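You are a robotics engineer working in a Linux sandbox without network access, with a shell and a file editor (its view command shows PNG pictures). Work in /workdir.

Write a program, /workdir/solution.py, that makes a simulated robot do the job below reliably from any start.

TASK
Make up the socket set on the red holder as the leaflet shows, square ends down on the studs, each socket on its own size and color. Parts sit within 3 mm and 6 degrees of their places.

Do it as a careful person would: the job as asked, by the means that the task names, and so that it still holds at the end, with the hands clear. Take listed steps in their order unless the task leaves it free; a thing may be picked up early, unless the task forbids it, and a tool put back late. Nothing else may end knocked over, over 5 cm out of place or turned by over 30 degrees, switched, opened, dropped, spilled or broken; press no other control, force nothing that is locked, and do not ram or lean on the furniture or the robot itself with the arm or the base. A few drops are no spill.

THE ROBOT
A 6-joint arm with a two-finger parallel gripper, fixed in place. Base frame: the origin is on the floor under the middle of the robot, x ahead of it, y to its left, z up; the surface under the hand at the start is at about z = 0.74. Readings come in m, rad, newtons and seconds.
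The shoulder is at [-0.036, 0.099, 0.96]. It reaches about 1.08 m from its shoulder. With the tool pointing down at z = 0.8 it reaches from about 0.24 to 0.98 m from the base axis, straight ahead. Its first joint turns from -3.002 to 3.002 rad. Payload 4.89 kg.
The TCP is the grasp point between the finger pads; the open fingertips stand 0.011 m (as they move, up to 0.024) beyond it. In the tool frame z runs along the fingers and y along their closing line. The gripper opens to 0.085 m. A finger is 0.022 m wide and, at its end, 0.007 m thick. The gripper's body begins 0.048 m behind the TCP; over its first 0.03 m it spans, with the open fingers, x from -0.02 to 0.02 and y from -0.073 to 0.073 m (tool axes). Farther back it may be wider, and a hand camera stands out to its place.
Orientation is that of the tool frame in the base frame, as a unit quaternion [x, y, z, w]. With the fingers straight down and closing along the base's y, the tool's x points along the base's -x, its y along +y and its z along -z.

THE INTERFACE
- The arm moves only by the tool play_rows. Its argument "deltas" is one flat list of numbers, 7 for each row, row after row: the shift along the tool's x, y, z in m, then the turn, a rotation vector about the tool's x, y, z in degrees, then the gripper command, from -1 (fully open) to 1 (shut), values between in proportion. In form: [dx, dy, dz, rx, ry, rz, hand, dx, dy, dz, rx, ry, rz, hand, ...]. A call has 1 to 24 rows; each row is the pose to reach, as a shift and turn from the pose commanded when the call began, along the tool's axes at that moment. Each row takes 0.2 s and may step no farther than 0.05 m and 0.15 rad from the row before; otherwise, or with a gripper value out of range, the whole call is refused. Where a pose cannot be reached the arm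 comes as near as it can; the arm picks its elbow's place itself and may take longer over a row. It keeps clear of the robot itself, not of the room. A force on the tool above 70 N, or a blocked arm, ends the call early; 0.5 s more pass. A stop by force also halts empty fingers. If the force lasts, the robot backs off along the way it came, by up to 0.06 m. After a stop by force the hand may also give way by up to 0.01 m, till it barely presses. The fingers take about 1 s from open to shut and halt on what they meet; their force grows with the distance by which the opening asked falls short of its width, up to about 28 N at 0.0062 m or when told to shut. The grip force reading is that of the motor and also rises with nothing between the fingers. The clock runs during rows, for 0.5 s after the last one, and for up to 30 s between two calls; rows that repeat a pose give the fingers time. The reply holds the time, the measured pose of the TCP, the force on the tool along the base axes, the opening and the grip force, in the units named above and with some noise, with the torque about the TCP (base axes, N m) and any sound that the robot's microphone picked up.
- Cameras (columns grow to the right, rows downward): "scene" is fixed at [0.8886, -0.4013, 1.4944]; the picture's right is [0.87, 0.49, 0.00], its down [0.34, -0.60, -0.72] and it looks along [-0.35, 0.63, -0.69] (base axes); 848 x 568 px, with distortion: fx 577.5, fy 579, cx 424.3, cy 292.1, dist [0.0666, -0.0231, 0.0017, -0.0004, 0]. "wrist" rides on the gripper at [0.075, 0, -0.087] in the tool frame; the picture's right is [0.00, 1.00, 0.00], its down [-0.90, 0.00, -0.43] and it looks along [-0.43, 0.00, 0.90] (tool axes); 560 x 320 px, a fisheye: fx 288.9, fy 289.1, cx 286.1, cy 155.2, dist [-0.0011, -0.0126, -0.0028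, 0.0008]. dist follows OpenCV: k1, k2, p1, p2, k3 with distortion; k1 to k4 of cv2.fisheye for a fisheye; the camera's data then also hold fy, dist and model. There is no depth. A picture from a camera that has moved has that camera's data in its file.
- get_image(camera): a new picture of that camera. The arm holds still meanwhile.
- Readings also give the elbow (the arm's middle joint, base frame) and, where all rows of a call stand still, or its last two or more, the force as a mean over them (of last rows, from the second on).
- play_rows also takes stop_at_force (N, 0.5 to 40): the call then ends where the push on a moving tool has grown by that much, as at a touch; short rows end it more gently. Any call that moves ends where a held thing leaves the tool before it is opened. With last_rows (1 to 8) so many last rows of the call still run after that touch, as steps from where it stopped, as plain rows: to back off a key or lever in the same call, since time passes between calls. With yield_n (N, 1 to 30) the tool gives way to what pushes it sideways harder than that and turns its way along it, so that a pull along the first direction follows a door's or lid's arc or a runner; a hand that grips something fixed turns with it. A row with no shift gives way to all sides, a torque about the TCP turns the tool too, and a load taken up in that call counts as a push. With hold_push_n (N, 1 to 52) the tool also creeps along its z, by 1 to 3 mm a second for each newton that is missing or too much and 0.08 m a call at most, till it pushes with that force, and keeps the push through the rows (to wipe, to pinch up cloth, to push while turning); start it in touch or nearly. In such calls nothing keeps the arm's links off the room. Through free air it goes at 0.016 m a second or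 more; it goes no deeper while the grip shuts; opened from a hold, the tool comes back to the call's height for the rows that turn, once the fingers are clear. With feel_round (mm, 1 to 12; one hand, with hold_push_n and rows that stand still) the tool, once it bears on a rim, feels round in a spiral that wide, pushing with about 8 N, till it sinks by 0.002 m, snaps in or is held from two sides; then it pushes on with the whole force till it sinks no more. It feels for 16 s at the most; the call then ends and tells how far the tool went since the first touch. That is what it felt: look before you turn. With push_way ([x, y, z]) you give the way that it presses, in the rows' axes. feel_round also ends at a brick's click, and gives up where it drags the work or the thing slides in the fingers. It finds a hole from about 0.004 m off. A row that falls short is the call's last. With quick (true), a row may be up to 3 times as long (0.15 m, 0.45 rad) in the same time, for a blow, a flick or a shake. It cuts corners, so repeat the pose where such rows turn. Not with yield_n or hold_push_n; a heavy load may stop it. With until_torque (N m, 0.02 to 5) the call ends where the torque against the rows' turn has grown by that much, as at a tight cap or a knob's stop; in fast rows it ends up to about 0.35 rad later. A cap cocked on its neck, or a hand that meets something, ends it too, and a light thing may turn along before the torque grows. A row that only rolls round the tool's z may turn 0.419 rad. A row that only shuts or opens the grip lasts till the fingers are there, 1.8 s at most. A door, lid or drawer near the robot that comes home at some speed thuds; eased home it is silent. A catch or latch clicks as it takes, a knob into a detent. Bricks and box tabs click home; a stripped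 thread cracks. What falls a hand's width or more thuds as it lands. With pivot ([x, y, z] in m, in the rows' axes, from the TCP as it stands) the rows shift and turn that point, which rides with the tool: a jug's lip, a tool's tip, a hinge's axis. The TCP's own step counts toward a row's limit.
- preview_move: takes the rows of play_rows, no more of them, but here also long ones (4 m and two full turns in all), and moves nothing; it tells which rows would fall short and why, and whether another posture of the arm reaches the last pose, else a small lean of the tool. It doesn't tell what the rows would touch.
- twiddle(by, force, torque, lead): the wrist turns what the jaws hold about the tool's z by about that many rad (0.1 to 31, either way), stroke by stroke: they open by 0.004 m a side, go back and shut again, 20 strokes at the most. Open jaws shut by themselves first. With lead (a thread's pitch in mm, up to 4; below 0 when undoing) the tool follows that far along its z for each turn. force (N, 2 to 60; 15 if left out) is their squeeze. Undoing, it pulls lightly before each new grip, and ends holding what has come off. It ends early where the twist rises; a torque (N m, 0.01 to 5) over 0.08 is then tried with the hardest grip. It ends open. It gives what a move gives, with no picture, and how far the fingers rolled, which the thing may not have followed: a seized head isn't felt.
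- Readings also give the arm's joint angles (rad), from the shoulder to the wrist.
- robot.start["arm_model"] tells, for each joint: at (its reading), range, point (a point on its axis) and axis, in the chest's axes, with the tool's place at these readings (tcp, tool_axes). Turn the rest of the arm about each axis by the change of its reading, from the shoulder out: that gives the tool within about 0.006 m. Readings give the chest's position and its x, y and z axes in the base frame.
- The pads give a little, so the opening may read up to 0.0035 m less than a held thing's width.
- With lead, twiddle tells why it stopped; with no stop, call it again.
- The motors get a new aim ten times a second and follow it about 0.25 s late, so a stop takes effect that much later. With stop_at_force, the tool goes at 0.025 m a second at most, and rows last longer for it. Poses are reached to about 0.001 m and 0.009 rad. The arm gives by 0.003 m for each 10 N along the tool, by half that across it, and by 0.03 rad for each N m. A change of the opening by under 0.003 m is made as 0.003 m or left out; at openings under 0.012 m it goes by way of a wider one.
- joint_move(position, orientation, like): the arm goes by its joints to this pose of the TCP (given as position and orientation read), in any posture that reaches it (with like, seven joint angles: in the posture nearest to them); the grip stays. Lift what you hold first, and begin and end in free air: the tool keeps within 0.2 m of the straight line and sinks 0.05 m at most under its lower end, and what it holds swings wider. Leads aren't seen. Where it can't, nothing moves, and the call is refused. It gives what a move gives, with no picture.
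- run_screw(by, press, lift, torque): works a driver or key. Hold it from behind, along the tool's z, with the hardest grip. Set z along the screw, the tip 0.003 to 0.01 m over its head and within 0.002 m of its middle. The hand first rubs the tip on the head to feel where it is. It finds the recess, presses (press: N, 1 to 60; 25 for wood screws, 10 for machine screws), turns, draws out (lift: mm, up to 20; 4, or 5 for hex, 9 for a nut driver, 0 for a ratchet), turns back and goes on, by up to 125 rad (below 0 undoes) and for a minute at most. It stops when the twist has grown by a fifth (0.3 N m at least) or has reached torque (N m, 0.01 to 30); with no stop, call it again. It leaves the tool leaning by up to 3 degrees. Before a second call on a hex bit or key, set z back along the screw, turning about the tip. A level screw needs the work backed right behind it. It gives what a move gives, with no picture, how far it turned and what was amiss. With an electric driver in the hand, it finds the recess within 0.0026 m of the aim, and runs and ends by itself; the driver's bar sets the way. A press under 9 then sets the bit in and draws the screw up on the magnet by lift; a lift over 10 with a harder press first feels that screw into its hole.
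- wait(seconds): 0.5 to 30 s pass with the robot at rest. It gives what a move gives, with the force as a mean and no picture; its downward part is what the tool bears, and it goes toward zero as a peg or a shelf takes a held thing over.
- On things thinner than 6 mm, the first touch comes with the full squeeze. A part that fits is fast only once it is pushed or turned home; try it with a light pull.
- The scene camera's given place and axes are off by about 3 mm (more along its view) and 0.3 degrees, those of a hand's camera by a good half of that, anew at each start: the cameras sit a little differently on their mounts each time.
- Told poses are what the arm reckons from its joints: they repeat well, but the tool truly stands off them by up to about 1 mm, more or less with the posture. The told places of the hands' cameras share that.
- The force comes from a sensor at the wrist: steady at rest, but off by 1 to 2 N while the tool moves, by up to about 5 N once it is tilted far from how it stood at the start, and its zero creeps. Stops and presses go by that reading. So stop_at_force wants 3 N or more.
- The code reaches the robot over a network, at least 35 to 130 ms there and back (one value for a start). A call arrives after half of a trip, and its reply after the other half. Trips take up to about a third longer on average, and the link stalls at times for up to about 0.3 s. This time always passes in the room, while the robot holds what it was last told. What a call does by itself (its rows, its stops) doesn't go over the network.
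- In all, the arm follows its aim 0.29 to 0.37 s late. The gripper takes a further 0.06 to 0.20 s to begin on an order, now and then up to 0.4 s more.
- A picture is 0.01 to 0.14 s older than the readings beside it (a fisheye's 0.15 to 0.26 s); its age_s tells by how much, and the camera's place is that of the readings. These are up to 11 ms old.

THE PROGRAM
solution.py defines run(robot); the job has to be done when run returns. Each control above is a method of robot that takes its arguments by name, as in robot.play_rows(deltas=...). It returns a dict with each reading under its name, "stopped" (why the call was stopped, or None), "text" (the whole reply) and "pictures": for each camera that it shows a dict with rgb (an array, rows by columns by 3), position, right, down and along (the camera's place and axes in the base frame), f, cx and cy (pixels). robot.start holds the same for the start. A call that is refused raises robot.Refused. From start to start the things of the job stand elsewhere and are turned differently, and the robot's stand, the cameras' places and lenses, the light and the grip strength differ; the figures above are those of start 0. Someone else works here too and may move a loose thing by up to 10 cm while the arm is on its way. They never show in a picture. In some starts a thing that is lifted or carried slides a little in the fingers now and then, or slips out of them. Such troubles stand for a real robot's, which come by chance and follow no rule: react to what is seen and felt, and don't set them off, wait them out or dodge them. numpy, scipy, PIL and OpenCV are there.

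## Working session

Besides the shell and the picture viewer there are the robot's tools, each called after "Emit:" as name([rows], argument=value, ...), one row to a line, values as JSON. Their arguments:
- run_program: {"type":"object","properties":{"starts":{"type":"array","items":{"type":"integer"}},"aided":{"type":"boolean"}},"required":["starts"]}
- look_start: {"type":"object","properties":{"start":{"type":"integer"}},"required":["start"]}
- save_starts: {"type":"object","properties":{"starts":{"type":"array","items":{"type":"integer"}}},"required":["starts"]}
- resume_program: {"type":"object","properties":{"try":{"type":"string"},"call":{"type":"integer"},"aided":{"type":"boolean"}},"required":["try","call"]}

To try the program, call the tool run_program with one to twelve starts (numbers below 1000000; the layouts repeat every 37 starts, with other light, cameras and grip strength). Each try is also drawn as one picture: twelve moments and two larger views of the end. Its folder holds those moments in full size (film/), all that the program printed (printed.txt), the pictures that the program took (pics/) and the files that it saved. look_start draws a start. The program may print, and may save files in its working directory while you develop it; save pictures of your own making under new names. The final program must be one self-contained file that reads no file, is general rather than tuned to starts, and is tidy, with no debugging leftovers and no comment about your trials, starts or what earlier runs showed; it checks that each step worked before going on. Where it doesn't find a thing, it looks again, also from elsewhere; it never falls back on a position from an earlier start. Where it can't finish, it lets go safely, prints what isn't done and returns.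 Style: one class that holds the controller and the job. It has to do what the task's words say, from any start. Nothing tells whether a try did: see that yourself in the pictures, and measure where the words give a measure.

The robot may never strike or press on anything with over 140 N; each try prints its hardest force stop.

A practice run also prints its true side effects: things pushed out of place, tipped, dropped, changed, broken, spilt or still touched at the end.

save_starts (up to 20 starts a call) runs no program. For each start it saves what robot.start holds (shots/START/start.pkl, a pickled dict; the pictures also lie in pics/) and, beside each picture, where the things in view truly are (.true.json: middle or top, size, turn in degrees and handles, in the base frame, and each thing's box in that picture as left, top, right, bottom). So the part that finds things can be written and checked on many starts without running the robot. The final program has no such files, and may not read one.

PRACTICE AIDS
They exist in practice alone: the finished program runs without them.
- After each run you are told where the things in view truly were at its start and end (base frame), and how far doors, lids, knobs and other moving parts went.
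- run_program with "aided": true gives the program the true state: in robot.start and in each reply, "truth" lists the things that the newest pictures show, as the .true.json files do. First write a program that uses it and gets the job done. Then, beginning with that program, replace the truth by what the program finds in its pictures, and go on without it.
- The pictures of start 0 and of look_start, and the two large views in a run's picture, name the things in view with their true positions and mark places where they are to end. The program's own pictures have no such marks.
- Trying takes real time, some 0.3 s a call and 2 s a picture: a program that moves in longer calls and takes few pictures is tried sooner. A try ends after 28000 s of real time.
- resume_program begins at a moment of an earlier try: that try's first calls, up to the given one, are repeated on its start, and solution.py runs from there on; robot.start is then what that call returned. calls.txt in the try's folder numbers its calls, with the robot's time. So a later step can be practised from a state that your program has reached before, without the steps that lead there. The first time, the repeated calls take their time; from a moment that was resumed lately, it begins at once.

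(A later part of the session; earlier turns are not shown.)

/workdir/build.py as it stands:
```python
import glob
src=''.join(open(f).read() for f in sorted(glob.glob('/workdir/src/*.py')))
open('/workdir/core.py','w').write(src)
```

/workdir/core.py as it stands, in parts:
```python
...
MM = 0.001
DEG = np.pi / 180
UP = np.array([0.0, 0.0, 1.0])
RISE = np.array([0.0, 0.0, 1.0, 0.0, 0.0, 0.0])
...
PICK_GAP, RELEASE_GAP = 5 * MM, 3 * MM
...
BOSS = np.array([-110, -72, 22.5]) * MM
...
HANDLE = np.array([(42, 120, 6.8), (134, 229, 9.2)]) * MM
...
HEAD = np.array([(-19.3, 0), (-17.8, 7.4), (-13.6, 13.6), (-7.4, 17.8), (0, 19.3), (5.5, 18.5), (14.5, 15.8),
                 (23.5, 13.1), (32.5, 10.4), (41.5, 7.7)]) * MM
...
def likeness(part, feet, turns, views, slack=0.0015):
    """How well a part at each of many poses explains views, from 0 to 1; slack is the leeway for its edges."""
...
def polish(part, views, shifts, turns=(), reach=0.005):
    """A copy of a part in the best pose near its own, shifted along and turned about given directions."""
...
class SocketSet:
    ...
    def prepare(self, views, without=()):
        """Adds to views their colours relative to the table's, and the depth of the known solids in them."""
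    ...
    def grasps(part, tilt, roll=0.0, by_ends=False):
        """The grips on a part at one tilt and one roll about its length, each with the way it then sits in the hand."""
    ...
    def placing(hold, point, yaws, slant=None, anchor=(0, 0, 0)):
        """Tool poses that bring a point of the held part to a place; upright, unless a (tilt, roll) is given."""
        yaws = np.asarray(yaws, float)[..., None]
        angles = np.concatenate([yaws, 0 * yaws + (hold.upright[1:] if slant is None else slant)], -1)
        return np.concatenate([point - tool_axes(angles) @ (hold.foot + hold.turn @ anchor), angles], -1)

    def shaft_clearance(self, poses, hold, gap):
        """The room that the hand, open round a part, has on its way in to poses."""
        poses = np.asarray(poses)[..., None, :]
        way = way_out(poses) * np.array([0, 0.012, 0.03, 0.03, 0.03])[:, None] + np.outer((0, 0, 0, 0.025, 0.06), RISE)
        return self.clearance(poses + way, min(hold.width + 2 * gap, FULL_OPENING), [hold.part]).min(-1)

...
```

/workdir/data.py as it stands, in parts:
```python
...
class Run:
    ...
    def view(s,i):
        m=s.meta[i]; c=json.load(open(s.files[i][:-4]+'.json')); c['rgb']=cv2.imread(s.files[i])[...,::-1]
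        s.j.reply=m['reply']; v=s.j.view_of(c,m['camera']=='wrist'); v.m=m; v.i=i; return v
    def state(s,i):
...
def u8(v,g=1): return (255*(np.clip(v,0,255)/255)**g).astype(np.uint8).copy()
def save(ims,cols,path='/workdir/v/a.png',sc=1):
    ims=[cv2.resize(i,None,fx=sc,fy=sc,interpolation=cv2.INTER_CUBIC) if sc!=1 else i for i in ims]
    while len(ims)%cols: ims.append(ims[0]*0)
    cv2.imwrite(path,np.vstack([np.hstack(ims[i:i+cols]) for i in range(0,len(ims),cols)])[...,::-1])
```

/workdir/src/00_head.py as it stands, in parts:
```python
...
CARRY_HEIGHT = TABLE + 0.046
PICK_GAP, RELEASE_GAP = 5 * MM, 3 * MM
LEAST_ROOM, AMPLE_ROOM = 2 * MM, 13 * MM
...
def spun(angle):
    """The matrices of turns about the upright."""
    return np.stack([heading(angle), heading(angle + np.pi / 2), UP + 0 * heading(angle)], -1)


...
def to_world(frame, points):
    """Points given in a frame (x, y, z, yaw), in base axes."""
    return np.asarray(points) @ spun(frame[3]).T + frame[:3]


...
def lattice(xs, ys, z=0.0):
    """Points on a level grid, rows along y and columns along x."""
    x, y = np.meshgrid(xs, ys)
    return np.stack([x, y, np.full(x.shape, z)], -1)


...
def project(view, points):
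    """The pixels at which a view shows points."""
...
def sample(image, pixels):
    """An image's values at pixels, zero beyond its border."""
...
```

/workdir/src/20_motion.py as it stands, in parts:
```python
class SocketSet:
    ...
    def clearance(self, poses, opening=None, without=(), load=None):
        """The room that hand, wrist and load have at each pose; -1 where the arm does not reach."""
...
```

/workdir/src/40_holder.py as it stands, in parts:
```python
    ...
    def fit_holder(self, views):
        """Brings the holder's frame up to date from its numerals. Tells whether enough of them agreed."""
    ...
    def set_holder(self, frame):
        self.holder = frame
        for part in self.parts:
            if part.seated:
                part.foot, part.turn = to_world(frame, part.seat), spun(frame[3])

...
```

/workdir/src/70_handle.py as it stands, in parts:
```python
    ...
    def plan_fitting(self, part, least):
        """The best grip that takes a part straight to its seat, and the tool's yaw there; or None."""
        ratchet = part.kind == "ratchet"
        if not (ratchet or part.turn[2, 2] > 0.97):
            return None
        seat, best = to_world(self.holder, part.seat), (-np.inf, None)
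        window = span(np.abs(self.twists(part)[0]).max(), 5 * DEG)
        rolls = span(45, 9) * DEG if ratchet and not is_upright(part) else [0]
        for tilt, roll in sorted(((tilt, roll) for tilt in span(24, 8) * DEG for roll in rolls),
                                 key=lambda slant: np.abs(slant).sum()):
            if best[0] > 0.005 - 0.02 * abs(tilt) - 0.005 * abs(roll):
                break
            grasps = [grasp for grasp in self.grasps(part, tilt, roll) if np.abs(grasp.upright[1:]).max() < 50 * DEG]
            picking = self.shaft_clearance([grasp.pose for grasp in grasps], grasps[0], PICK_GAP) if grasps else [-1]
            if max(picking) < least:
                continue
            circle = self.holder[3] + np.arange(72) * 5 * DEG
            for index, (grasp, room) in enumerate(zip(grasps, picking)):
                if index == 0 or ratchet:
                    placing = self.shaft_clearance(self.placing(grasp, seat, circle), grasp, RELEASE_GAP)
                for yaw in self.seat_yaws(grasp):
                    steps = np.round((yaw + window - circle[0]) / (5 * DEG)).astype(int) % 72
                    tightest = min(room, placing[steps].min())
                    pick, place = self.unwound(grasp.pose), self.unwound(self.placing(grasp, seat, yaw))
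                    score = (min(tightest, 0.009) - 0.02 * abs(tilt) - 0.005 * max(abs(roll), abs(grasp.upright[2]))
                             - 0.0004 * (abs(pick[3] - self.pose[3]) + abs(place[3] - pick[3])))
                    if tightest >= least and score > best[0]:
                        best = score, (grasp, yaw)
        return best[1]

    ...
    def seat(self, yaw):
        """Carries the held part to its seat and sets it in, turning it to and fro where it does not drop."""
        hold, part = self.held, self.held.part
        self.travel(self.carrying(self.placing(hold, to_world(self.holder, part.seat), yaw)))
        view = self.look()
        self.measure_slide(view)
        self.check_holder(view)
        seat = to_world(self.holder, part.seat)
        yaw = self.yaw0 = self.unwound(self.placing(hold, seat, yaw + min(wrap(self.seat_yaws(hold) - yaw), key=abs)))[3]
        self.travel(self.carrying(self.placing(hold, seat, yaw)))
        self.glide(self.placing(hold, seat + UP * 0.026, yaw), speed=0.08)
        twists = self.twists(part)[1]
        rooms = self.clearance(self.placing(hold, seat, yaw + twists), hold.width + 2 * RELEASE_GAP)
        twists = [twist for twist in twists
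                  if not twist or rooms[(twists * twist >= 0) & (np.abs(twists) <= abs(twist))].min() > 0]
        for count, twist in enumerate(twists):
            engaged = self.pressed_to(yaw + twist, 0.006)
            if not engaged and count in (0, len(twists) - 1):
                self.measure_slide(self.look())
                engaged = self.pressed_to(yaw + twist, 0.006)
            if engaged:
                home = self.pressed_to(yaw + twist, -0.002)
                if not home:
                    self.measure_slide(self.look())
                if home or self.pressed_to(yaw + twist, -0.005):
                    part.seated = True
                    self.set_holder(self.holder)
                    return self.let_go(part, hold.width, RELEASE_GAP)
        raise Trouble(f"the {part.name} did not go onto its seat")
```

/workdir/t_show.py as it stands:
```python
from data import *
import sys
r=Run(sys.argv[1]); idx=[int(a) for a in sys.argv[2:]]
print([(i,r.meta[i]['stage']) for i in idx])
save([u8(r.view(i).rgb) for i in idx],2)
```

```bash
cd /workdir && cat > t_win.py <<'E'
from data import *
r=Run('013_start1'); j=r.state(12)
for p in j.parts: p.foot=None
for p in j.parts:
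    p.foot=j.holder[:3]+(0.3,0,0); p.turn=np.eye(3); g=j.grasps(p,0)[0]; seat=to_world(j.holder,p.seat)
    yaws=j.holder[3]+np.arange(72)*5*DEG
    po=j.posture; j.posture=lambda q:(lambda a:(a.reached.fill(True),a)[1])(po(q))
    room=j.shaft_clearance(j.placing(g,seat,yaws),g,RELEASE_GAP); j.posture=po
    print(p.name[:11].ljust(11),' '.join(f"{min(x/MM,9):2.0f}" for x in room[::2]))
    p.seated=True; j.set_holder(j.holder)
E
python t_win.py
```

```text
red deep so  9  9  9  9  9  9  9  9  9  9  9  9  9  9  9  9  9  9  9  9  9  9  9  9  9  9  9  9  9  9  9  9  9  9  9  9
orange deep  9  9  6  3  1 -0 -4 -4 -2 -1 -2 -4 -4 -0  1  3  6  9  9  9  6  3  1 -0 -4 -4 -2 -1 -2 -4 -4 -0  1  3  6  9
yellow deep  9  9  6  3  1 -0 -4 -4 -2 -1 -2 -4 -4 -0  1  3  6  9  9  9  6  3  1 -0 -4 -4 -2 -1 -2 -4 -4 -0  1  3  6  9
green deep   9  9  7  4  1  0 -4 -5 -2 -2 -2 -5 -4  0  1  4  7  9  9  9  7  4  1  0 -4 -5 -2 -2 -2 -5 -4  0  1  4  7  9
blue deep s  9  9  8  5  2  1 -4 -5 -2 -2 -2 -5 -4  1  2  5  8  9  9  9  8  5  2  1 -4 -5 -2 -2 -2 -5 -4  1  2  5  8  9
purple deep  9  9  9  6  2  1 -3 -5 -3 -2 -3 -5 -3  1  2  6  9  9  9  9  9  6  2  1 -3 -5 -3 -2 -3 -5 -3  1  2  6  9  9
white deep   9  9  9  7  3  2 -3 -5 -3 -2 -3 -5 -3  2  3  7  9  9  9  9  9  7  3  2 -3 -5 -3 -2 -3 -5 -3  2  3  7  9  9
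white short -2 -2 -2  5  9  9  9  9  9  9  9  9  9  9  9  5 -2 -2 -2 -2 -2  5  9  9  9  9  9  9  9  9  9  9  9  5 -2 -2
purple shor  1 -0  1  7  9  3 -2 -4 -3 -2 -3 -4 -2  3  9  7  1 -0  1 -0  1  7  9  3 -2 -4 -3 -2 -3 -4 -2  3  9  7  1 -0
blue short   5  3  4  9  8  2 -2 -4 -3 -2 -3 -4 -2  2  8  9  4  3  5  3  4  9  8  2 -2 -4 -3 -2 -3 -4 -2  2  8  9  4  3
green short  7  5  6  9  7  2 -2 -4 -2 -2 -2 -4 -2  2  7  9  6  5  7  5  6  9  7  2 -2 -4 -2 -2 -2 -4 -2  2  7  9  6  5
yellow shor  8  7  7  9  7  2 -2 -4 -2 -2 -2 -4 -2  2  7  9  7  7  8  7  7  9  7  2 -2 -4 -2 -2 -2 -4 -2  2  7  9  7  7
orange shor  8  7  7  8  7  2 -2 -4 -2 -1 -2 -4 -2  2  7  8  7  7  8  7  7  8  7  2 -2 -4 -2 -1 -2 -4 -2  2  7  8  7  7
red short s  7  7  7  7  6  2 -3 -4 -2 -1 -2 -4 -3  2  6  7  7  7  7  7  7  7  6  2 -3 -4 -2 -1 -2 -4 -3  2  6  7  7  7
adapter      7  7  7  7  7  5  3  3  5  6  5  3  3  5  7  7  7  7  7  7  7  7  7  5  3  3  5  6  5  3  3  5  7  7  7  7
extension    9  9  9  7  5  2  0  0  0  0  0  0  0  2  5  7  9  9  9  9  9  7  5  2  0  0  0  0  0  0  0  2  5  7  9  9
ratchet      9  9 -5 -8 -9 -9 -5 -11 -10 -2 -6 -8 -4 -8 -7 -1  9  9  9  9  9  9  9  9  9  9  9  9  9  9  9  9  9  9  9  9
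```

```bash
cd /workdir && python - <<'E'
s=open('src/70_handle.py').read()
s=s.replace("self.shaft_clearance(self.placing(grasp, seat, circle), grasp, RELEASE_GAP)","self.shaft_clearance(self.placing(grasp, seat, circle), grasp, 0)")
s=s.replace("rooms = self.clearance(self.placing(hold, seat, yaw + twists), hold.width + 2 * RELEASE_GAP)","rooms = self.clearance(self.placing(hold, seat, yaw + twists), hold.width)")
s=s.replace("abs(twist))].min() > 0]","abs(twist))].min() > 0.0015]")
open('src/70_handle.py','w').write(s)
s=open('src/00_head.py').read()
s=s.replace("5 * MM, 3 * MM","5 * MM, 2.5 * MM")
open('src/00_head.py','w').write(s)
E
python build.py
```

```text
(no output)
```

Emit:
run_program(starts=[0,1,2,3], aided=true)

```text
start 0: the program ran to its end; ended at 1487 s after 624 calls; force stops 0; side effects: none; picture: runs/014_start0/film.png
truly, at the start (base frame, m): socket holder middle [0.588, 0.249, 0.759], turned -46.0 degrees; red banded socket middle [0.386, 0.398, 0.759], turned 59.0 degrees; red banded deep socket middle [0.787, 0.053, 0.779], turned 122.0 degrees; orange banded socket middle [0.663, -0.124, 0.759], turned -12.0 degrees; orange banded deep socket middle [0.762, 0.002, 0.779], turned 21.0 degrees; yellow banded socket middle [0.4, 0.493, 0.759], turned 73.0 degrees; yellow banded deep socket middle [0.442, 0.091, 0.779], turned -120.0 degrees; green banded socket middle [0.358, 0.534, 0.759], turned 96.0 degrees; green banded deep socket middle [0.46, 0.544, 0.779], turned 130.0 degrees; blue banded socket middle [0.817, 0.092, 0.759], turned 146.0 degrees; blue banded deep socket middle [0.255, 0.292, 0.779], turned 102.0 degrees; purple banded socket middle [0.902, 0.159, 0.759], turned 135.0 degrees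; purple banded deep socket middle [0.353, 0.355, 0.779], turned -51.0 degrees; white banded socket middle [0.887, 0.024, 0.759], turned -68.0 degrees; white banded deep socket middle [0.605, 0.43, 0.779], turned 139.0 degrees; square drive adapter middle [0.525, 0.504, 0.759], turned 154.0 degrees
truly, at the end (base frame, m): socket holder middle [0.588, 0.249, 0.759], turned -46.0 degrees; red banded socket middle [0.476, 0.352, 0.771], turned 44.0 degrees; red banded deep socket middle [0.528, 0.402, 0.791], turned 133.0 degrees; orange banded socket middle [0.503, 0.325, 0.771], turned -46.0 degrees; orange banded deep socket middle [0.554, 0.375, 0.791], turned 42.0 degrees; yellow banded socket middle [0.53, 0.297, 0.771], turned 133.0 degrees; yellow banded deep socket middle [0.582, 0.347, 0.791], turned -45.0 degrees; green banded socket middle [0.559, 0.268, 0.771], turned 134.0 degrees; green banded deep socket middle [0.61, 0.318, 0.791], turned 134.0 degrees; blue banded socket middle [0.589, 0.237, 0.771], turned 137.0 degrees; blue banded deep socket middle [0.64, 0.287, 0.791], turned 45.0 degrees; purple banded socket middle [0.777, 0.014, 0.759], turned 130.0 degrees; purple banded deep socket middle [0.673, 0.254, 0.791], turned -44.0 degrees; white banded socket middle [0.657, 0.168, 0.771], turned -44.0 degrees; white banded deep socket middle [0.708, 0.218, 0.791], turned 137.0 degrees; square drive adapter middle [0.693, 0.13, 0.771], turned 133.0 degrees
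Not done: purple short socket.
calls 624 pics 145 sim 1487 real 1370
[117 p29 327s] TROUBLE the purple deep socket slipped out of the fingers
[197 p47 509s] TROUBLE the white short socket is no longer where it was
[244 p59 622s] TROUBLE the purple short socket slipped out of the fingers

start 1: the program ran to its end; ended at 1936 s after 764 calls; force stops 0; side effects: none; picture: runs/014_start1/film.png
truly, at the start (base frame, m): socket holder middle [0.702, 0.328, 0.759], turned -47.0 degrees; red banded socket middle [0.368, 0.602, 0.759], turned -152.0 degrees; red banded deep socket middle [1.003, 0.062, 0.779], turned -22.0 degrees; orange banded socket middle [0.996, 0.248, 0.759], turned -98.0 degrees; orange banded deep socket middle [0.807, -0.055, 0.779], turned -28.0 degrees; yellow banded socket middle [0.479, 0.67, 0.759], turned -30.0 degrees; yellow banded deep socket middle [0.746, 0.086, 0.779], turned -180.0 degrees; green banded socket middle [0.519, 0.481, 0.759], turned -133.0 degrees; green banded deep socket middle [0.598, 0.559, 0.779], turned -3.0 degrees; blue banded socket middle [0.834, 0.402, 0.759], turned -179.0 degrees; blue banded deep socket middle [0.432, 0.392, 0.779], turned 11.0 degrees; purple banded socket middle [0.877, 0.352, 0.759], turned 125.0 degrees; purple banded deep socket middle [0.356, 0.444, 0.779], turned -110.0 degrees; white banded socket middle [0.921, 0.144, 0.759], turned -3.0 degrees; white banded deep socket middle [0.589, 0.642, 0.779], turned -99.0 degrees; square drive adapter middle [0.53, 0.178, 0.759], turned -19.0 degrees
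truly, at the end (base frame, m): socket holder middle [0.702, 0.328, 0.759], turned -47.0 degrees; red banded socket middle [0.593, 0.434, 0.771], turned -138.0 degrees; red banded deep socket middle [0.645, 0.483, 0.791], turned 43.0 degrees; orange banded socket middle [0.618, 0.407, 0.771], turned -137.0 degrees; orange banded deep socket middle [0.671, 0.455, 0.791], turned -46.0 degrees; yellow banded socket middle [0.645, 0.378, 0.771], turned -46.0 degrees; yellow banded deep socket middle [0.698, 0.427, 0.791], turned 135.0 degrees; green banded socket middle [0.673, 0.348, 0.771], turned -139.0 degrees; green banded deep socket middle [0.725, 0.397, 0.791], turned -49.0 degrees; blue banded socket middle [0.702, 0.316, 0.771], turned 132.0 degrees; blue banded deep socket middle [0.755, 0.365, 0.791], turned -49.0 degrees; purple banded socket middle [0.806, 0.016, 0.759], turned 124.0 degrees; purple banded deep socket middle [0.786, 0.331, 0.791], turned -135.0 degrees; white banded socket middle [0.768, 0.246, 0.771], turned 43.0 degrees; white banded deep socket middle [0.82, 0.294, 0.791], turned -135.0 degrees; square drive adapter middle [0.803, 0.207, 0.771], turned -47.0 degrees
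Not done: purple short socket, ratchet.
calls 764 pics 222 sim 1936 real 1748
[358 p71 903s] TROUBLE the fingers shut to 0.0 mm on the purple short socket
[365 p73 920s] TROUBLE the purple short socket is no longer where it was
[515 p109 1255s] TROUBLE the ratchet is no longer where it was

start 2: the program ran to its end; ended at 1463 s after 626 calls; force stops 0; side effects: none; picture: runs/014_start2/film.png
truly, at the start (base frame, m): socket holder middle [0.654, 0.244, 0.759], turned -45.0 degrees; red banded socket middle [0.526, 0.518, 0.759], turned -147.0 degrees; red banded deep socket middle [0.708, -0.118, 0.779], turned 89.0 degrees; orange banded socket middle [0.675, 0.023, 0.759], turned -164.0 degrees; orange banded deep socket middle [0.752, -0.007, 0.779], turned -21.0 degrees; yellow banded socket middle [0.44, 0.358, 0.759], turned 36.0 degrees; yellow banded deep socket middle [0.896, 0.177, 0.779], turned 172.0 degrees; green banded socket middle [0.306, 0.484, 0.759], turned -53.0 degrees; green banded deep socket middle [0.359, 0.246, 0.779], turned 165.0 degrees; blue banded socket middle [0.846, -0.057, 0.759], turned 114.0 degrees; blue banded deep socket middle [0.31, 0.301, 0.779], turned -89.0 degrees; purple banded socket middle [0.967, 0.075, 0.759], turned -155.0 degrees; purple banded deep socket middle [0.467, 0.493, 0.779], turned 99.0 degrees; white banded socket middle [0.804, 0.05, 0.759], turned 125.0 degrees; white banded deep socket middle [0.425, 0.263, 0.779], turned -31.0 degrees; square drive adapter middle [0.413, 0.422, 0.759], turned 127.0 degrees
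truly, at the end (base frame, m): socket holder middle [0.654, 0.244, 0.759], turned -45.0 degrees; red banded socket middle [0.541, 0.346, 0.771], turned -43.0 degrees; red banded deep socket middle [0.592, 0.397, 0.791], turned 48.0 degrees; orange banded socket middle [0.568, 0.319, 0.771], turned -132.0 degrees; orange banded deep socket middle [0.619, 0.37, 0.791], turned 47.0 degrees; yellow banded socket middle [0.595, 0.291, 0.771], turned 44.0 degrees; yellow banded deep socket middle [0.646, 0.342, 0.791], turned 135.0 degrees; green banded socket middle [0.624, 0.262, 0.771], turned -44.0 degrees; green banded deep socket middle [0.675, 0.313, 0.791], turned 134.0 degrees; blue banded socket middle [0.655, 0.232, 0.771], turned -137.0 degrees; blue banded deep socket middle [0.706, 0.283, 0.791], turned -44.0 degrees; purple banded socket middle [0.875, 0.062, 0.759], turned -154.0 degrees; purple banded deep socket middle [0.739, 0.25, 0.791], turned 46.0 degrees; white banded socket middle [0.723, 0.163, 0.771], turned 136.0 degrees; white banded deep socket middle [0.774, 0.215, 0.791], turned 42.0 degrees; square drive adapter middle [0.76, 0.126, 0.771], turned 46.0 degrees
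Not done: purple short socket, extension.
calls 626 pics 141 sim 1463 real 1352
[511 p107 1228s] TROUBLE there is no room to grip the extension
[517 p109 1243s] TROUBLE there is no room to grip the extension
[523 p111 1259s] TROUBLE there is no room to grip the extension
[529 p113 1271s] TROUBLE there is no room to grip the extension
[535 p115 1282s] TROUBLE there is no room to grip the extension
[541 p117 1294s] TROUBLE there is no room to grip the extension
[547 p119 1306s] TROUBLE there is no room to grip the extension
[553 p121 1318s] TROUBLE there is no room to grip th

start 3: the program ran to its end; ended at 1741 s after 1340 calls; force stops 0; side effects: none; picture: runs/014_start3/film.png
truly, at the start (base frame, m): socket holder middle [0.741, 0.259, 0.759], turned -43.0 degrees; red banded socket middle [0.514, 0.261, 0.759], turned -138.0 degrees; red banded deep socket middle [0.83, -0.037, 0.779], turned -100.0 degrees; orange banded socket middle [0.837, -0.156, 0.759], turned 119.0 degrees; orange banded deep socket middle [1.02, -0.056, 0.779], turned 54.0 degrees; yellow banded socket middle [0.608, 0.441, 0.759], turned 134.0 degrees; yellow banded deep socket middle [0.887, 0.021, 0.779], turned 141.0 degrees; green banded socket middle [0.583, 0.603, 0.759], turned -166.0 degrees; green banded deep socket middle [0.45, 0.502, 0.779], turned 176.0 degrees; blue banded socket middle [0.756, -0.085, 0.759], turned 20.0 degrees; blue banded deep socket middle [0.308, 0.377, 0.779], turned 64.0 degrees; purple banded socket middle [0.996, 0.161, 0.759], turned -93.0 degrees; purple banded deep socket middle [0.638, 0.542, 0.779], turned 166.0 degrees; white banded socket middle [0.937, 0.086, 0.759], turned 50.0 degrees; white banded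 deep socket middle [0.525, 0.411, 0.779], turned -50.0 degrees; square drive adapter middle [0.39, 0.512, 0.759], turned 148.0 degrees
truly, at the end (base frame, m): socket holder middle [0.741, 0.259, 0.759], turned -43.0 degrees; red banded socket middle [0.514, 0.261, 0.759], turned -138.0 degrees; red banded deep socket middle [0.675, 0.41, 0.791], turned -132.0 degrees; orange banded socket middle [0.837, -0.156, 0.759], turned 119.0 degrees; orange banded deep socket middle [1.02, -0.056, 0.779], turned 54.0 degrees; yellow banded socket middle [0.608, 0.441, 0.759], turned 134.0 degrees; yellow banded deep socket middle [0.887, 0.021, 0.779], turned 141.0 degrees; green banded socket middle [0.583, 0.603, 0.759], turned -166.0 degrees; green banded deep socket middle [0.45, 0.502, 0.779], turned 176.0 degrees; blue banded socket middle [0.756, -0.085, 0.759], turned 20.0 degrees; blue banded deep socket middle [0.308, 0.377, 0.779], turned 64.0 degrees; purple banded socket middle [0.996, 0.161, 0.759], turned -93.0 degrees; purple banded deep socket middle [0.638, 0.542, 0.779], turned 166.0 degrees; white banded socket middle [0.937, 0.086, 0.759], turned 50.0 degrees; white banded deep socket middle [0.525, 0.411, 0.779], turned -50.0 degrees; square drive adapter middle [0.39, 0.512, 0.759], turned 148.0 degrees
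Not done: orange deep socket, yellow deep socket, green deep socket, blue deep socket, purple deep socket, white deep socket, white short socket, purple short socket, blue short socket, green short socket, yellow short socket, orange short socket, red short socket, adapter, extension, ratchet.
calls 1340 pics 25 sim 1741 real 1173
[34 p14 113s] TROUBLE the red deep socket slipped out of the fingers
[70 p25 199s] TROUBLE there is no clear way for the arm
[72 p25 204s] TROUBLE there is no clear way for the arm
[74 p25 210s] TROUBLE there is no clear way for the arm
[76 p25 213s] TROUBLE there is no clear way for the arm
[78 p25 217s] TROUBLE there is no clear way for the arm
[80 p25 221s] TROUBLE there is no clear way for the arm
[82 p25 224s] TROUBLE in recover the arm fell short of a pose
[84 p25 227s] TROUBLE there is no
```

```bash
cd /workdir; sed -n '18,75p' runs/014_start3/log.txt | cut -c1-210 | head -42; echo; grep -n -A22 -e '-- ratchet' runs/014_start1/log.txt | cut -c1-200 | head -40; grep 'survey ratchet\|survey ext' runs/014_start*/log.txt | cut -c1-120; grep -A5 -m1 -e '-- extension' runs/014_start2/log.txt
```

```text
[25 p12 63s] -- red deep socket
[29 p14 100s] inspect 0.8804 [-0.33 0.174 0.]
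[29 p14 100s] true-mine [0.2 1.2 -0.1] tilt 0 yaw 1
[29 p14 100s] pick [0.83 -0.038 0.804] [-11. 0. 0.] w 0.0224 room 0.02669
[32 p14 108s] grip red deep socket 0.0216
[34 p14 111s] STOP stopped in row 8: the held thing left the tool; the commanded pose is now the measured one (-0.2 -0.3 0.4)
[34 p14 113s] TROUBLE the red deep socket slipped out of the fingers
[36 p14 116s] SEEK red deep socket [0.818 0.055 0.835]
[44 p18 133s] seated? red deep socket -4 0.45
[44 p18 133s] candidate 0.8388 [0.825 0.001 0.779] [0. 0. 1.]
[49 p20 153s] checked ((0.8744 [0.825 0.001 0.779] [0. 0. 1.]))
[49 p20 153s] SOUGHT ([0.825 0.001 0.779] [0. 0. 1.]) {'name': 'red banded deep socket', 'centre': [0.825, 0.002, 0.779], 'size': [0.022, 0.022, 0.078], 'yaw': -102.0, 'tilt': 0, 'foot_top_z': [0.74, 0.818]}
[49 p20 153s] -- red deep socket
[53 p22 159s] inspect 0.9095 [-0.037 0.228 0.]
[53 p22 159s] true-mine [-0. 0.7 -0.1] tilt 0 yaw 3
[53 p22 159s] pick [0.825 0.001 0.804] [-50. 0. 0.] w 0.0224 room 0.009916
[56 p22 168s] grip red deep socket 0.0221
[60 p23 178s] held true-mine [-0.5 1.6 -19.1] tilt 0
[60 p23 178s] slide 20.5 0.7883 0.2322
[63 p23 185s] press 6.4 0 0
[64 p23 187s] press -1 0 0
[66 p23 190s] -- orange deep socket
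[70 p25 199s] inspect 0.8854 [-0.056 -0.119 0.]
[70 p25 199s] true-mine [0.5 1.3 -0.1] tilt 0 yaw 0
[70 p25 199s] pick [1.018 -0.056 0.804] [-211. -16. 0.] w 0.0236 room 0.04
[70 p25 199s] TROUBLE there is no clear way for the arm
[72 p25 204s] -- orange deep socket
[72 p25 204s] TROUBLE there is no clear way for the arm
[74 p25 210s] -- orange deep socket
[74 p25 210s] TROUBLE there is no clear way for the arm
[76 p25 213s] -- orange deep socket
[76 p25 213s] TROUBLE there is no clear way for the arm
[78 p25 217s] -- yellow deep socket
[78 p25 217s] TROUBLE there is no clear way for the arm
[80 p25 221s] -- yellow deep socket
[80 p25 221s] TROUBLE there is no clear way for the arm
[82 p25 224s] TROUBLE in recover the arm fell short of a pose
[84 p25 227s] -- yellow deep socket
[84 p25 227s] TROUBLE there is no clear way for the arm
[86 p25 230s] TROUBLE in recover the arm fell short of a pose
[88 p25 233s] TROUBLE in recover the arm fell short of a pose
[90 p25 235s] TROUBLE in recover the arm fell short of a pose

305:[511 p107 1248s] -- ratchet
306-[515 p109 1255s] inspect 0.5972 [1.24 -0.786 0.]
307-[515 p109 1255s] TROUBLE the ratchet is no longer where it was
308-[517 p109 1259s] SEEK ratchet [0.607 0.2 0.77]
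309-[525 p113 1276s] seated? ratchet 17 0.3344
310-[525 p113 1276s] candidate 0.6661 [0.706 0.3 0.799] [-0.741 -0.669 -0.06]
311-[530 p115 1300s] checked ()
312-[530 p115 1300s] candidate 0.6465 [0.684 0.315 0.806] [0.413 0.334 0.848]
313-[534 p117 1306s] checked ()
314-[534 p117 1306s] candidate 0.6231 [0.688 0.31 0.798] [0.069 0.074 0.995]
315-[538 p119 1312s] checked ()
316-[564 p131 1369s] seated? ratchet -2 0.287
317-[564 p131 1369s] candidate 0.6363 [0.607 0.2 0.769] [0.061 -0.002 0.998]
318-[568 p133 1407s] checked ()
319-[568 p133 1407s] candidate 0.6338 [0.67 0.352 0.793] [0.696 0.609 -0.379]
320-[572 p135 1414s] checked ()
321-[572 p135 1414s] candidate 0.6237 [0.702 0.324 0.798] [-0.195 -0.287 -0.938]
322-[576 p137 1420s] checked ()
323-[621 p158 1521s] seated? ratchet 1 0.332
324-[621 p158 1521s] candidate 0.6354 [0.608 0.2 0.769] [0.044 -0.003 0.999]
325-[628 p160 1575s] checked ()
326-[628 p160 1575s] candidate 0.6324 [0.712 0.31 0.792] [0.288 0.275 0.917]
327-[632 p162 1582s] checked ()
runs/014_start0/log.txt:[25 p12 66s] survey ratchet (0.65 0.56 0.54 0.54 0.53)
runs/014_start0/log.txt:[25 p12 66s] survey extension (0.82 0.61)
runs/014_start1/log.txt:[25 p12 68s] survey ratchet (0.64 0.56 0.55 0.48 0.47)
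runs/014_start1/log.txt:[25 p12 68s] survey extension (0.67 0.55)
runs/014_start2/log.txt:[25 p12 66s] survey ratchet (0.59 0.54 0.52 0.52 0.49)
runs/014_start2/log.txt:[25 p12 66s] survey extension (0.76 0.57)
runs/014_start3/log.txt:[25 p12 63s] survey ratchet (0.65 0.57 0.48 0.48 0.48)
runs/014_start3/log.txt:[25 p12 63s] survey extension (0.83 0.75)
[459 p86 1120s] -- extension
[463 p88 1126s] inspect 0.7364 [0.072 -0.016 0.]
[463 p88 1126s] pick [0.806 -0.026 0.802] [90. -0. 0.] w 0.014 room 0.03943
[466 p88 1136s] grip extension 0.014
[469 p89 1142s] slide 1 0.7174 0.705
[469 p89 1142s] border 49 0.9592
```

```bash
cd /workdir && grep -A36 -m1 -e '-- extension' runs/014_start2/log.txt | tail -31| cut -c1-150 | grep -v press; grep -A14 -m1 -e '-- purple short' runs/014_start2/log.txt | cut -c1-130; cat > t_dbg.py <<'E'
from data import *
r=Run('014_start2'); i=[i for i,m in enumerate(r.meta) if m['stage']=='purple short socket'][1]; j=r.state(i); j.table=r.meta[i]['table']; p=j.parts[8]; print(p.name)
g=j.grasps(p,0)[0]; seat=to_world(j.holder,p.seat); yaws=j.holder[3]+np.arange(72)*5*DEG
for k in range(5):
    poses=j.placing(g,seat,yaws)+RISE*(0,0.012,0.03,0.055,0.09)[k]
    print(' '.join(f"{max(min(x/MM,9),-9):2.0f}" for x in j.clearance(poses,g.width,[p])[::2]))
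E
python t_dbg.py
```

```text
[473 p90 1150s] slide 18.5 0.7212 0.6325
[479 p91 1162s] seated? adapter 6 0.4503
[483 p93 1168s] seated? adapter 5 0.487
[483 p93 1168s] seated? extension -4 0.4236
[487 p95 1174s] seated? extension -3 0.5454
[487 p95 1174s] SEEK adapter [0.76 0.125 0.771]
[495 p99 1192s] seated? adapter -2 0.5534
[495 p99 1192s] SOUGHT ([0.76 0.125 0.771] [0. 0. 1.]) {'name': 'square drive adapter', 'centre': [0.76, 0.126, 0.771], 'size': [0.023, 0.023, 0.038],
[495 p99 1192s] SEEK extension [0.811 0.176 0.79]
[503 p103 1208s] seated? extension -4 0.5183
[503 p103 1208s] candidate 0.8361 [0.758 0.184 0.764] [0.973 -0.08 0.215]
[507 p105 1220s] checked ((0.712 [0.775 0.181 0.786] [0. 0. -1.]))
[507 p105 1220s] SOUGHT ([0.775 0.181 0.786] [0. 0. -1.]) None
[507 p105 1220s] -- extension
[511 p107 1228s] inspect 0.735 [-3.201 -0.383 -5.223]
[511 p107 1228s] TROUBLE there is no room to grip the extension
[513 p107 1238s] -- extension
[517 p109 1243s] inspect 0.7486 [2.441 0.183 -2.693]
[517 p109 1243s] TROUBLE there is no room to grip the extension
[519 p109 1253s] -- extension
[523 p111 1259s] inspect 0.7391 [-1.872 1.705 0.]
[523 p111 1259s] TROUBLE there is no room to grip the extension
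[525 p111 1265s] -- extension
[529 p113 1271s] inspect 0.7282 [-0.531 -0.29 0.]
[529 p113 1271s] TROUBLE there is no room to grip the extension
[531 p113 1276s] -- extension
[535 p115 1282s] inspect 0.7249 [-1.015 -0.541 0.]
[535 p115 1282s] TROUBLE there is no room to grip the extension
[176 p42 451s] -- purple short socket
[180 p44 460s] inspect 0.7945 [0.031 0.929 0.]
[180 p44 460s] true-mine [0.4 1.9 -0.1] tilt 0 yaw 1
[180 p44 460s] pick [0.966 0.072 0.779] [74. 6. 0.] w 0.0332 room 0.0182
[183 p44 471s] grip purple short socket 0.0328
[184 p44 474s] PUT [0.876 0.061 0.779] [74. 6. 0.]
[187 p44 478s] STOP stopped in row 9: the force on the tool changed by as much as was asked; the commanded pose now lies on the ro
[190 p44 486s] -- purple short socket
[194 p46 492s] inspect 0.7844 [0.257 0.116 0.]
[194 p46 492s] true-mine [0.4 1.5 -0.1] tilt 0 yaw 0
[194 p46 492s] pick [0.877 0.063 0.78] [-205. 0. 0.] w 0.0332 room 0.01929
[197 p46 504s] grip purple short socket 0.0328
[198 p46 506s] PUT [0.876 0.062 0.78] [-205. -0. 0.]
[201 p46 510s] STOP stopped in row 9: the force on the tool changed by as much as was asked; the commanded pose now lies on the ro
[204 p46 518s] -- purple short socket
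purple short socket
 4  2  3  8  9  4  0 -1  0  1  0 -1  0  4  9  8  3  2  4  2  3  8 -9 -9 -9 -1  0  1  0 -1  0  4  9  8  3  2
 8  6  6  9  9  6  4  4  4  4  4  4  4  6  9  9  6  6  8  6  6  9 -9 -9 -9  4  4  4  4  4  4  6  9  9  6  6
 9  9  9  9  9  9  9  9  9  9  9  9  9  9  9  9  9  9  9  9  9  9 -9 -9 -9  9  9  9  9  9  9  9  9  9  9  9
 9  9  9  9  9  9  9  9  9  9  9  9  9  9  9  9  9  9  9  9  9  9 -9 -9 -9  9  9  9  9  9  9  9  9  9  9  9
 9  9  9  9  9  9  9  9  9  9  9  9  9  9  9  9  9  9  9  9  9  9 -9 -9 -9  9  9  9  9  9  9  9  9  9  9  9
```

```bash
cd /workdir && grep -B1 -A9 'p89 1142s. border' runs/014_start2/log.txt | cut -c1-100 | grep press; grep -h 'seated? [aer]' runs/014_start[01]/log.txt | grep -v 'red\|p1[1-9][0-9] 1[2-9].*ratchet' | cut -c1-70| head -12; python t_show.py 014_start2 88 89 90 91 93 94
```

```text
[472 p89 1150s] press 12.3 0 -0.02
[474 p90 1152s] press 6.2 0 -0.02
[475 p90 1154s] press -1.5 0 0
[544 p113 1312s] seated? adapter 6 0.4396
[548 p115 1318s] seated? adapter 6 0.5288
[548 p115 1318s] seated? extension -4 0.6778
[556 p119 1334s] seated? adapter -3 0.5371
[596 p137 1436s] seated? adapter -1 0.6379
[622 p145 1484s] seated? adapter -3 0.6247
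[622 p145 1484s] seated? extension -2 0.7353
[499 p101 1226s] seated? adapter 6 0.4323
[503 p103 1232s] seated? adapter 5 0.4355
[503 p103 1232s] seated? extension -1 0.7299
[511 p107 1248s] seated? adapter -2 0.5698
[743 p213 1869s] seated? ratchet 13 0.383
[(88, 'extension'), (89, 'extension'), (90, 'check'), (91, 'check'), (93, 'check'), (94, 'check')]
```

View /workdir/v/a.png

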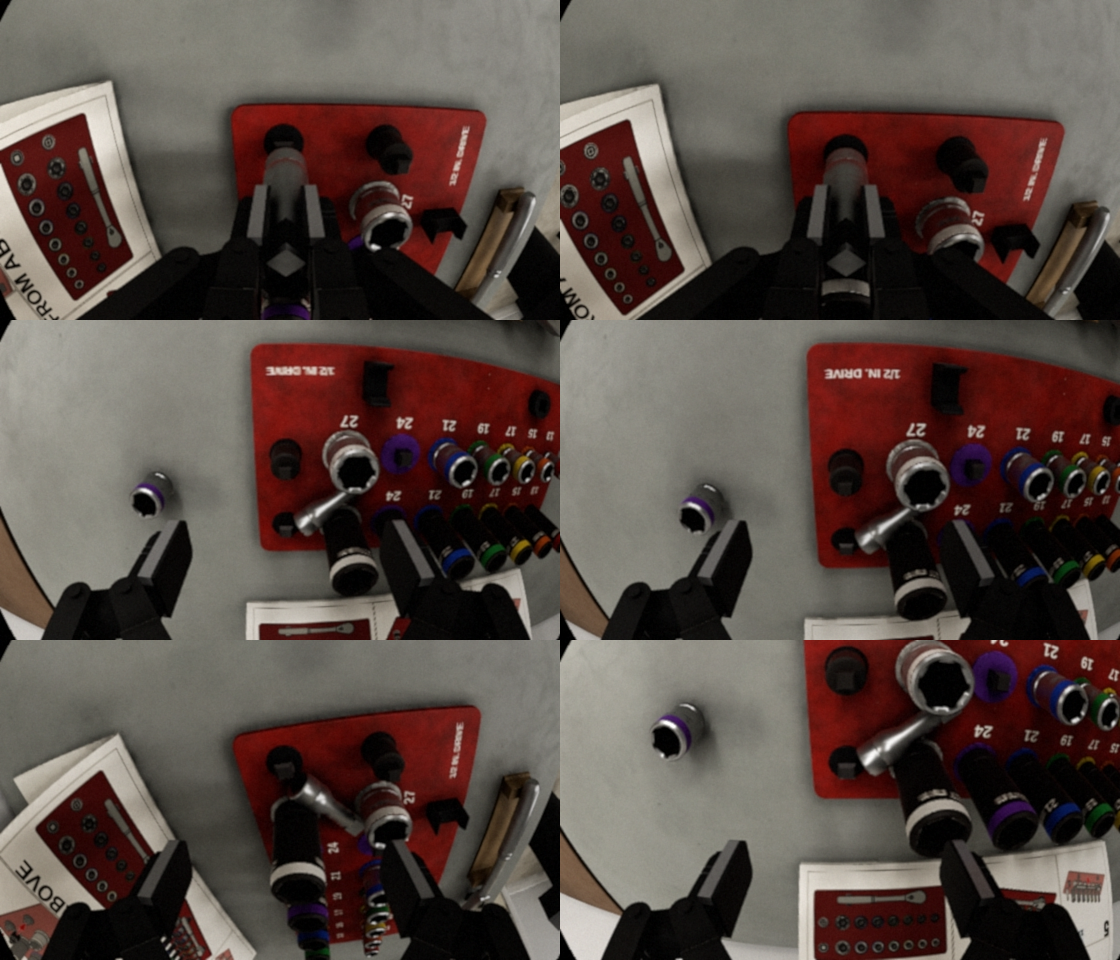

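```bash
cd /workdir && cat > t_log.py <<'E'
import sys,re,glob
for f in sorted(sum([glob.glob(f'/workdir/runs/{a}*/log.txt') for a in sys.argv[1:]],[])):
    print(f.split('/')[-2]); line=''; name=''
    for l in list(open(f))+['[] -- end']:
        w=l.split('] ',1)[-1].split()
        if not w: continue
        if w[0]=='--':
            if line.count('(')>2 or '!' in line: print('  ',name,line[:420])
            name=''.join(x[:3] for x in w[1:3]); line=''
        elif w[0]=='press': line+=f'({w[1]},{w[2]}°,{w[3]})'
        elif w[0]=='slide': line+=f' s{w[1]}:{float(w[2]):.2f}/{float(w[3]):.2f}'+('! ' if abs(float(w[1]))>2 else ' ')
        elif w[0]=='held': z=re.findall(r'-?[\d.]+',l.split('true-mine')[1])[2]; line+=f' T{-float(z)}'
E
python t_log.py 014_start0 014_start1 014_start2; grep -h 'border' runs/014*/log.txt | awk '{printf "%s/%s ",$5,$6}'
```

```text
014_start0
   yeldee  T0.2 s2.5:0.79/0.70! (6.6,0°,-0.01)(0.5,0°,-0.05)
   whidee  T0.1 s0.5:0.66/0.66 (12,0°,-0.03) T0.1 s0:0.63/0.63 (12,0°,-0.04)(12.2,5°,-0.08)(11.7,-5°,-0.03)(11.1,-10°,-0.03)(12.2,10°,-0.1)(11.8,0°,-0.03)(12,5°,-0.1)(12.2,10°,-0.08)(12.3,15°,-0.06)(12.4,20°,-0.06)(12.4,25°,-0.04)(12.3,30°,-0.04)(12.2,35°,-0.02)(12,40°,-0.01)(11.8,45°,-0.01)(11.7,-5°,-0.04)(11.3,-10°,-0.05)(10.7,-15°,-0.05)(5.6,-20°,-0.04)(0,-20°,-0.02)
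   whisho  T0.3 s-1:0.76/0.74 (12,0°,0.03) T0.1 s-1:0.75/0.72 (12,0°,0.03)(11.9,4°,0.01)(12.1,-4°,0.01)(12,-29°,-0.03)(11.9,-34°,-0.03)(12.1,-25°,-0.04)(6.1,29°,-0.04)(0.7,29°,-0.04)
   blusho  T0.1 s1.5:0.76/0.75 (12.1,0°,-0.03) T0.2 s1:0.76/0.75 (12.1,0°,-0.03)(12.2,4°,-0.03)(11.9,-4°,-0.04)(6.2,-29°,-0.06)(0.1,-29°,-0.08)
   gresho  T0.7 s1:0.65/0.60 (12.2,0°,0.01) T0.3 s0.5:0.64/0.62 (11.6,0°,0.02)(11.4,4°,0)(11.7,-4°,0.01)(11.7,-29°,-0.04)(11.5,-34°,-0.04)(11.7,-25°,-0.04)(5.7,29°,-0.05)(-0.7,29°,-0.03)
   yelsho  T-0.1 s1:0.68/0.65 (12.1,0°,0.01) T0.2 s0.5:0.64/0.62 (12.1,0°,0.01)(11.9,4°,0.02)(12.2,-4°,0.02)(12.1,-29°,-0.05)(11.9,-34°,-0.06)(12.1,-25°,-0.04)(6.1,29°,0.01)(-0.2,29°,0.02)
   orasho  T0.0 s-0.5:0.55/0.54 (12.1,0°,-0.05) T0.2 s-1.5:0.54/0.52 (12.1,0°,-0.06)(12.1,4°,-0.05)(11.8,-4°,-0.03)(6.2,-29°,-0.03)(-0,-29°,-0.04)
   ada  T0.0 s-13:0.44/0.41! (12.3,0°,0) T0.4 s-4.5:0.41/0.35! (12.2,0°,0)(12,5°,0.03)(11.7,10°,0.02)(11.3,15°,0.01)(10.6,20°,0.03)(5.3,25°,0)(-0,25°,-0.01)
   ext  s17:0.57/0.52! (6.2,0°,-0.02)(-2.1,0°,-0.03)
   rat  s-1:0.59/0.55 (8.2,0°,-0.03) s18.5:0.59/0.49! (5.7,0°,-0.04)(-1.8,0°,-0.02)
014_start1
   reddee  T0.4 s5.5:0.71/0.65! (5.6,0°,0.04)(-2.3,0°,0.04)
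   oradee  T0.0 s0:0.82/0.82 (10.3,0°,0.06) T0.4 s1:0.72/0.68 (10.3,0°,0.06)(5.8,5°,-0.01)(0.2,5°,-0.01)
   yeldee  T-0.5 s1:0.83/0.82 (10.2,0°,0.1) T0.3 s1:0.75/0.73 (8,0°,0.09)(5.5,5°,0)(-0,5°,-0.01)
   gredee  T0.4 s2.5:0.80/0.77! (5.7,0°,0.01)(-0.1,0°,0.01)
   whisho  T-0.1 s-1:0.75/0.74 (12.1,0°,-0.01) T0.2 s-1:0.75/0.74 (12.1,0°,-0.02)(12.1,4°,-0.03)(12,-4°,-0.02)(5.8,-29°,0.01)(0.5,-29°,0.02)
   blusho  T-0.1 s4.5:0.79/0.66! (6.5,0°,0.01)(-1.3,0°,0.02)
   gresho  T0.2 s3:0.66/0.66! (12.5,0°,0.02) T0.6 s0:0.66/0.66 (12.5,0°,0.03)(12.3,4°,0)(12.6,-4°,0.02)(12.4,-29°,-0.04)(12.2,-34°,-0.06)(12.5,-25°,-0.03)(5.7,29°,0.01)(0.2,29°,0.01)
   yelsho  T-0.1 s2:0.68/0.67 (12.2,0°,-0.06) T0.3 s0:0.65/0.65 (12.2,0°,-0.07)(12.3,4°,-0.03)(12,-4°,-0.04)(5.6,-29°,-0.01)(0.1,-29°,-0.03)
   orasho  T0.5 s0.5:0.65/0.64 (12.4,0°,-0.06) T0.5 s-0.5:0.61/0.59 (12.4,0°,-0.07)(12.2,4°,-0.07)(12.5,-4°,-0.04)(12.6,-29°,-0.09)(12.4,-34°,-0.1)(12.6,-25°,-0.13)(6.4,29°,-0.07)(0.1,29°,-0.09)
   redsho  T0.6 s2:0.72/0.69 (12.4,0°,0.01) T0.5 s2:0.69/0.67 (12.4,0°,0)(12.2,4°,0.03)(12.4,-4°,0.03)(12.4,-29°,-0.04)(12.2,-34°,-0.04)(12.4,-25°,-0.05)(5.9,29°,-0.01)(0.2,29°,-0.01)
   ada  T-0.4 s-4:0.46/0.30! (11.6,0°,0) T-0.3 s-3.5:0.43/0.27! (11.6,0°,0)(11.3,5°,0.01)(10.9,10°,0.01)(10.4,15°,0.03)(7,20°,-0.05)(0,20°,-0.03)
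   ext  s0.5:0.76/0.76 (10.8,0°,-0.01) s14.5:0.79/0.78! (10.7,0°,-0.01)(5.5,5°,-0.03)(0,5°,-0.03)
014_start2
   oradee  T-0.4 s1:0.82/0.81 (10.1,0°,0.08) T0.2 s1.5:0.74/0.70 (10,0°,0.11)(6,5°,0.01)(-0.2,5°,0.02)
   yeldee  T-0.1 s0.5:0.83/0.83 (10.5,0°,0.09) T-0.4 s0:0.75/0.75 (10.5,0°,0.09)(6.5,5°,0.03)(0.1,5°,0)
   bludee  T0.1 s2.5:0.80/0.78! (5.8,0°,0.02)(-0,0°,0.03)
   whisho  T0.2 s0:0.76/0.76 (12.1,0°,0.01) T0.2 s-0.5:0.75/0.75 (12.1,0°,-0.01)(12.2,4°,0.01)(11.9,-4°,-0.02)(5.8,-29°,0)(-0,-29°,0.01)
   blusho  T0.1 s3:0.78/0.70! (12.4,0°,0.04) T0.5 s3:0.78/0.72! (12.4,0°,0.04)(12.2,4°,0.03)(12.4,-4°,0.05)(12.2,-29°,-0.02)(12,-34°,-0.03)(12.3,-25°,-0.02)(7.1,29°,0.08)(1.7,29°,0.17)
   redsho  T0.2 s0:0.67/0.67 (12.3,0°,0.03) T0.4 s0.5:0.63/0.63 (12.3,0°,0.03)(12.1,4°,0.04)(12.4,-4°,0.03)(12,-29°,-0.02)(11.8,-34°,-0.04)(11.9,-25°,-0.03)(8.5,29°,0.07)(6.6,34°,-0.05)(-0.3,34°,-0.02)
   ada  T-0.1 s-4.5:0.51/0.45! (16.4,0°,-0.02) T4.5 s-1:0.54/0.49 (16.3,0°,-0.03)(15,5°,-0.02)(15,10°,-0.01)(15,15°,0)(14.9,20°,0)(14.8,25°,0.05)(14.6,30°,0.04)(14.1,35°,0.04)(13.8,40°,0.05)(13.5,45°,0.04)(14.3,-5°,-0.03)(14.1,-10°,-0.05)(13.8,-15°,-0.04)(13.7,-20°,-0.07)(13.2,-25°,-0.06)(12.5,-30°,-0.07)(6,-35°,-0.02)(2.1,-35°,0)
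   ext  s1:0.72/0.70 (12.3,0°,-0.02) s18.5:0.72/0.63! (6.2,0°,-0.02)(-1.5,0°,0)
   rat  s-4.5:0.69/0.62! (7.2,0°,-0.01)(4.8,0°,0.02) s0.5:0.68/0.68 (5,0°,0.03)
   rat  s-2.5:0.67/0.66! (6.1,0°,-0.05)(2.3,0°,0)
40/1 39/0.8718 39/0.9744 48/0.9583 49/0.9592 
```

```bash
cd /workdir && grep -A3 -e '-- white deep' runs/014_start0/log.txt | cut -c1-90; grep -h 'seated? rat' runs/014_start[02]/log.txt | cut -c1-70; cat > t_r.py <<'E'
from data import *
ims=[]
for rn in ('014_start0','014_start2'):
  r=Run(rn); idx=[i for i,m in enumerate(r.meta) if m['parts'][-1][2]]; print(idx)
  for i in idx[:1]+idx[-2:-1]:
    j=r.state(i); p=j.parts[-1]; v=r.view(i); ok=j.fit_holder([v]); j.prepare([v],[p])
    o=polish(p,[v],np.eye(3)[:2],UP); print(ok,np.round((o.foot-j.holder[:3])@spun(j.holder[3])/MM,1),round(o.score,2),{k:float(round(x[0],2)) for k,x in likeness.terms.items()})
    fr=np.r_[to_world(j.holder,BOSS*(1,1,0)),j.holder[3]]
    g=lattice(np.arange(-30,245,0.25)*MM,np.arange(-30,30,0.25)*MM,0.0415); g[:,320:,2]=0.0353
    im=u8(sample(v.rgb,project(v,to_world(fr,g))),0.7)
    for x in range(-30,245,10): im[:6+8*(x%50==0),(x+30)*4]=(0,255,0); im[118:123,(x+30)*4]=(0,255,0)
    for q in np.vstack([HEAD,HEAD*(1,-1),[(x,s*h[2]) for h in HANDLE for x in h[:2] for s in (1,-1)]])/MM: cv2.circle(im,(int((q[0]+30)*4),int((q[1]+30)*4)),2,(0,0,255),-1)
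    ims.append(im); print(np.round((v.position-fr[:3])@spun(fr[3]),3))
save(ims,1)
E
python t_r.py
```

```text
[150 p38 411s] -- white deep socket
[154 p40 417s] inspect 0.7623 [0.776 0.58 0.]
[154 p40 417s] true-mine [0.6 0.6 -0.1] tilt 0 yaw 22
[154 p40 417s] pick [0.604 0.429 0.803] [-258. 0. 0.] w 0.0372 room 0.01558
[616 p142 1476s] seated? ratchet 0 0.7488
[622 p145 1484s] seated? ratchet 3 0.7588
[618 p138 1452s] seated? ratchet 0 0.7661
[624 p141 1460s] seated? ratchet 0 0.7531
[141, 142, 143, 144]
True [-111.5  -70.5    9. ] 0.79 {'left': 0.84, 'right': 0.89, 'end': 0.75, 'head left': 0.84, 'head right': 0.72, 'lever': 0.71}
[ 0.055 -0.065  0.229]
True [-112.2  -72.1    9. ] 0.78 {'left': 0.85, 'right': 0.88, 'end': 0.77, 'head left': 0.88, 'head right': 0.7, 'lever': 0.66}
[ 0.11  -0.023  0.237]
[137, 138, 139, 140]
True [-111.3  -70.2    9. ] 0.79 {'left': 0.86, 'right': 0.88, 'end': 0.75, 'head left': 0.84, 'head right': 0.69, 'lever': 0.71}
[ 0.055 -0.067  0.23 ]
True [-111.5  -72.2    9. ] 0.79 {'left': 0.88, 'right': 0.9, 'end': 0.78, 'head left': 0.89, 'head right': 0.7, 'lever': 0.65}
[ 0.11  -0.025  0.238]
```

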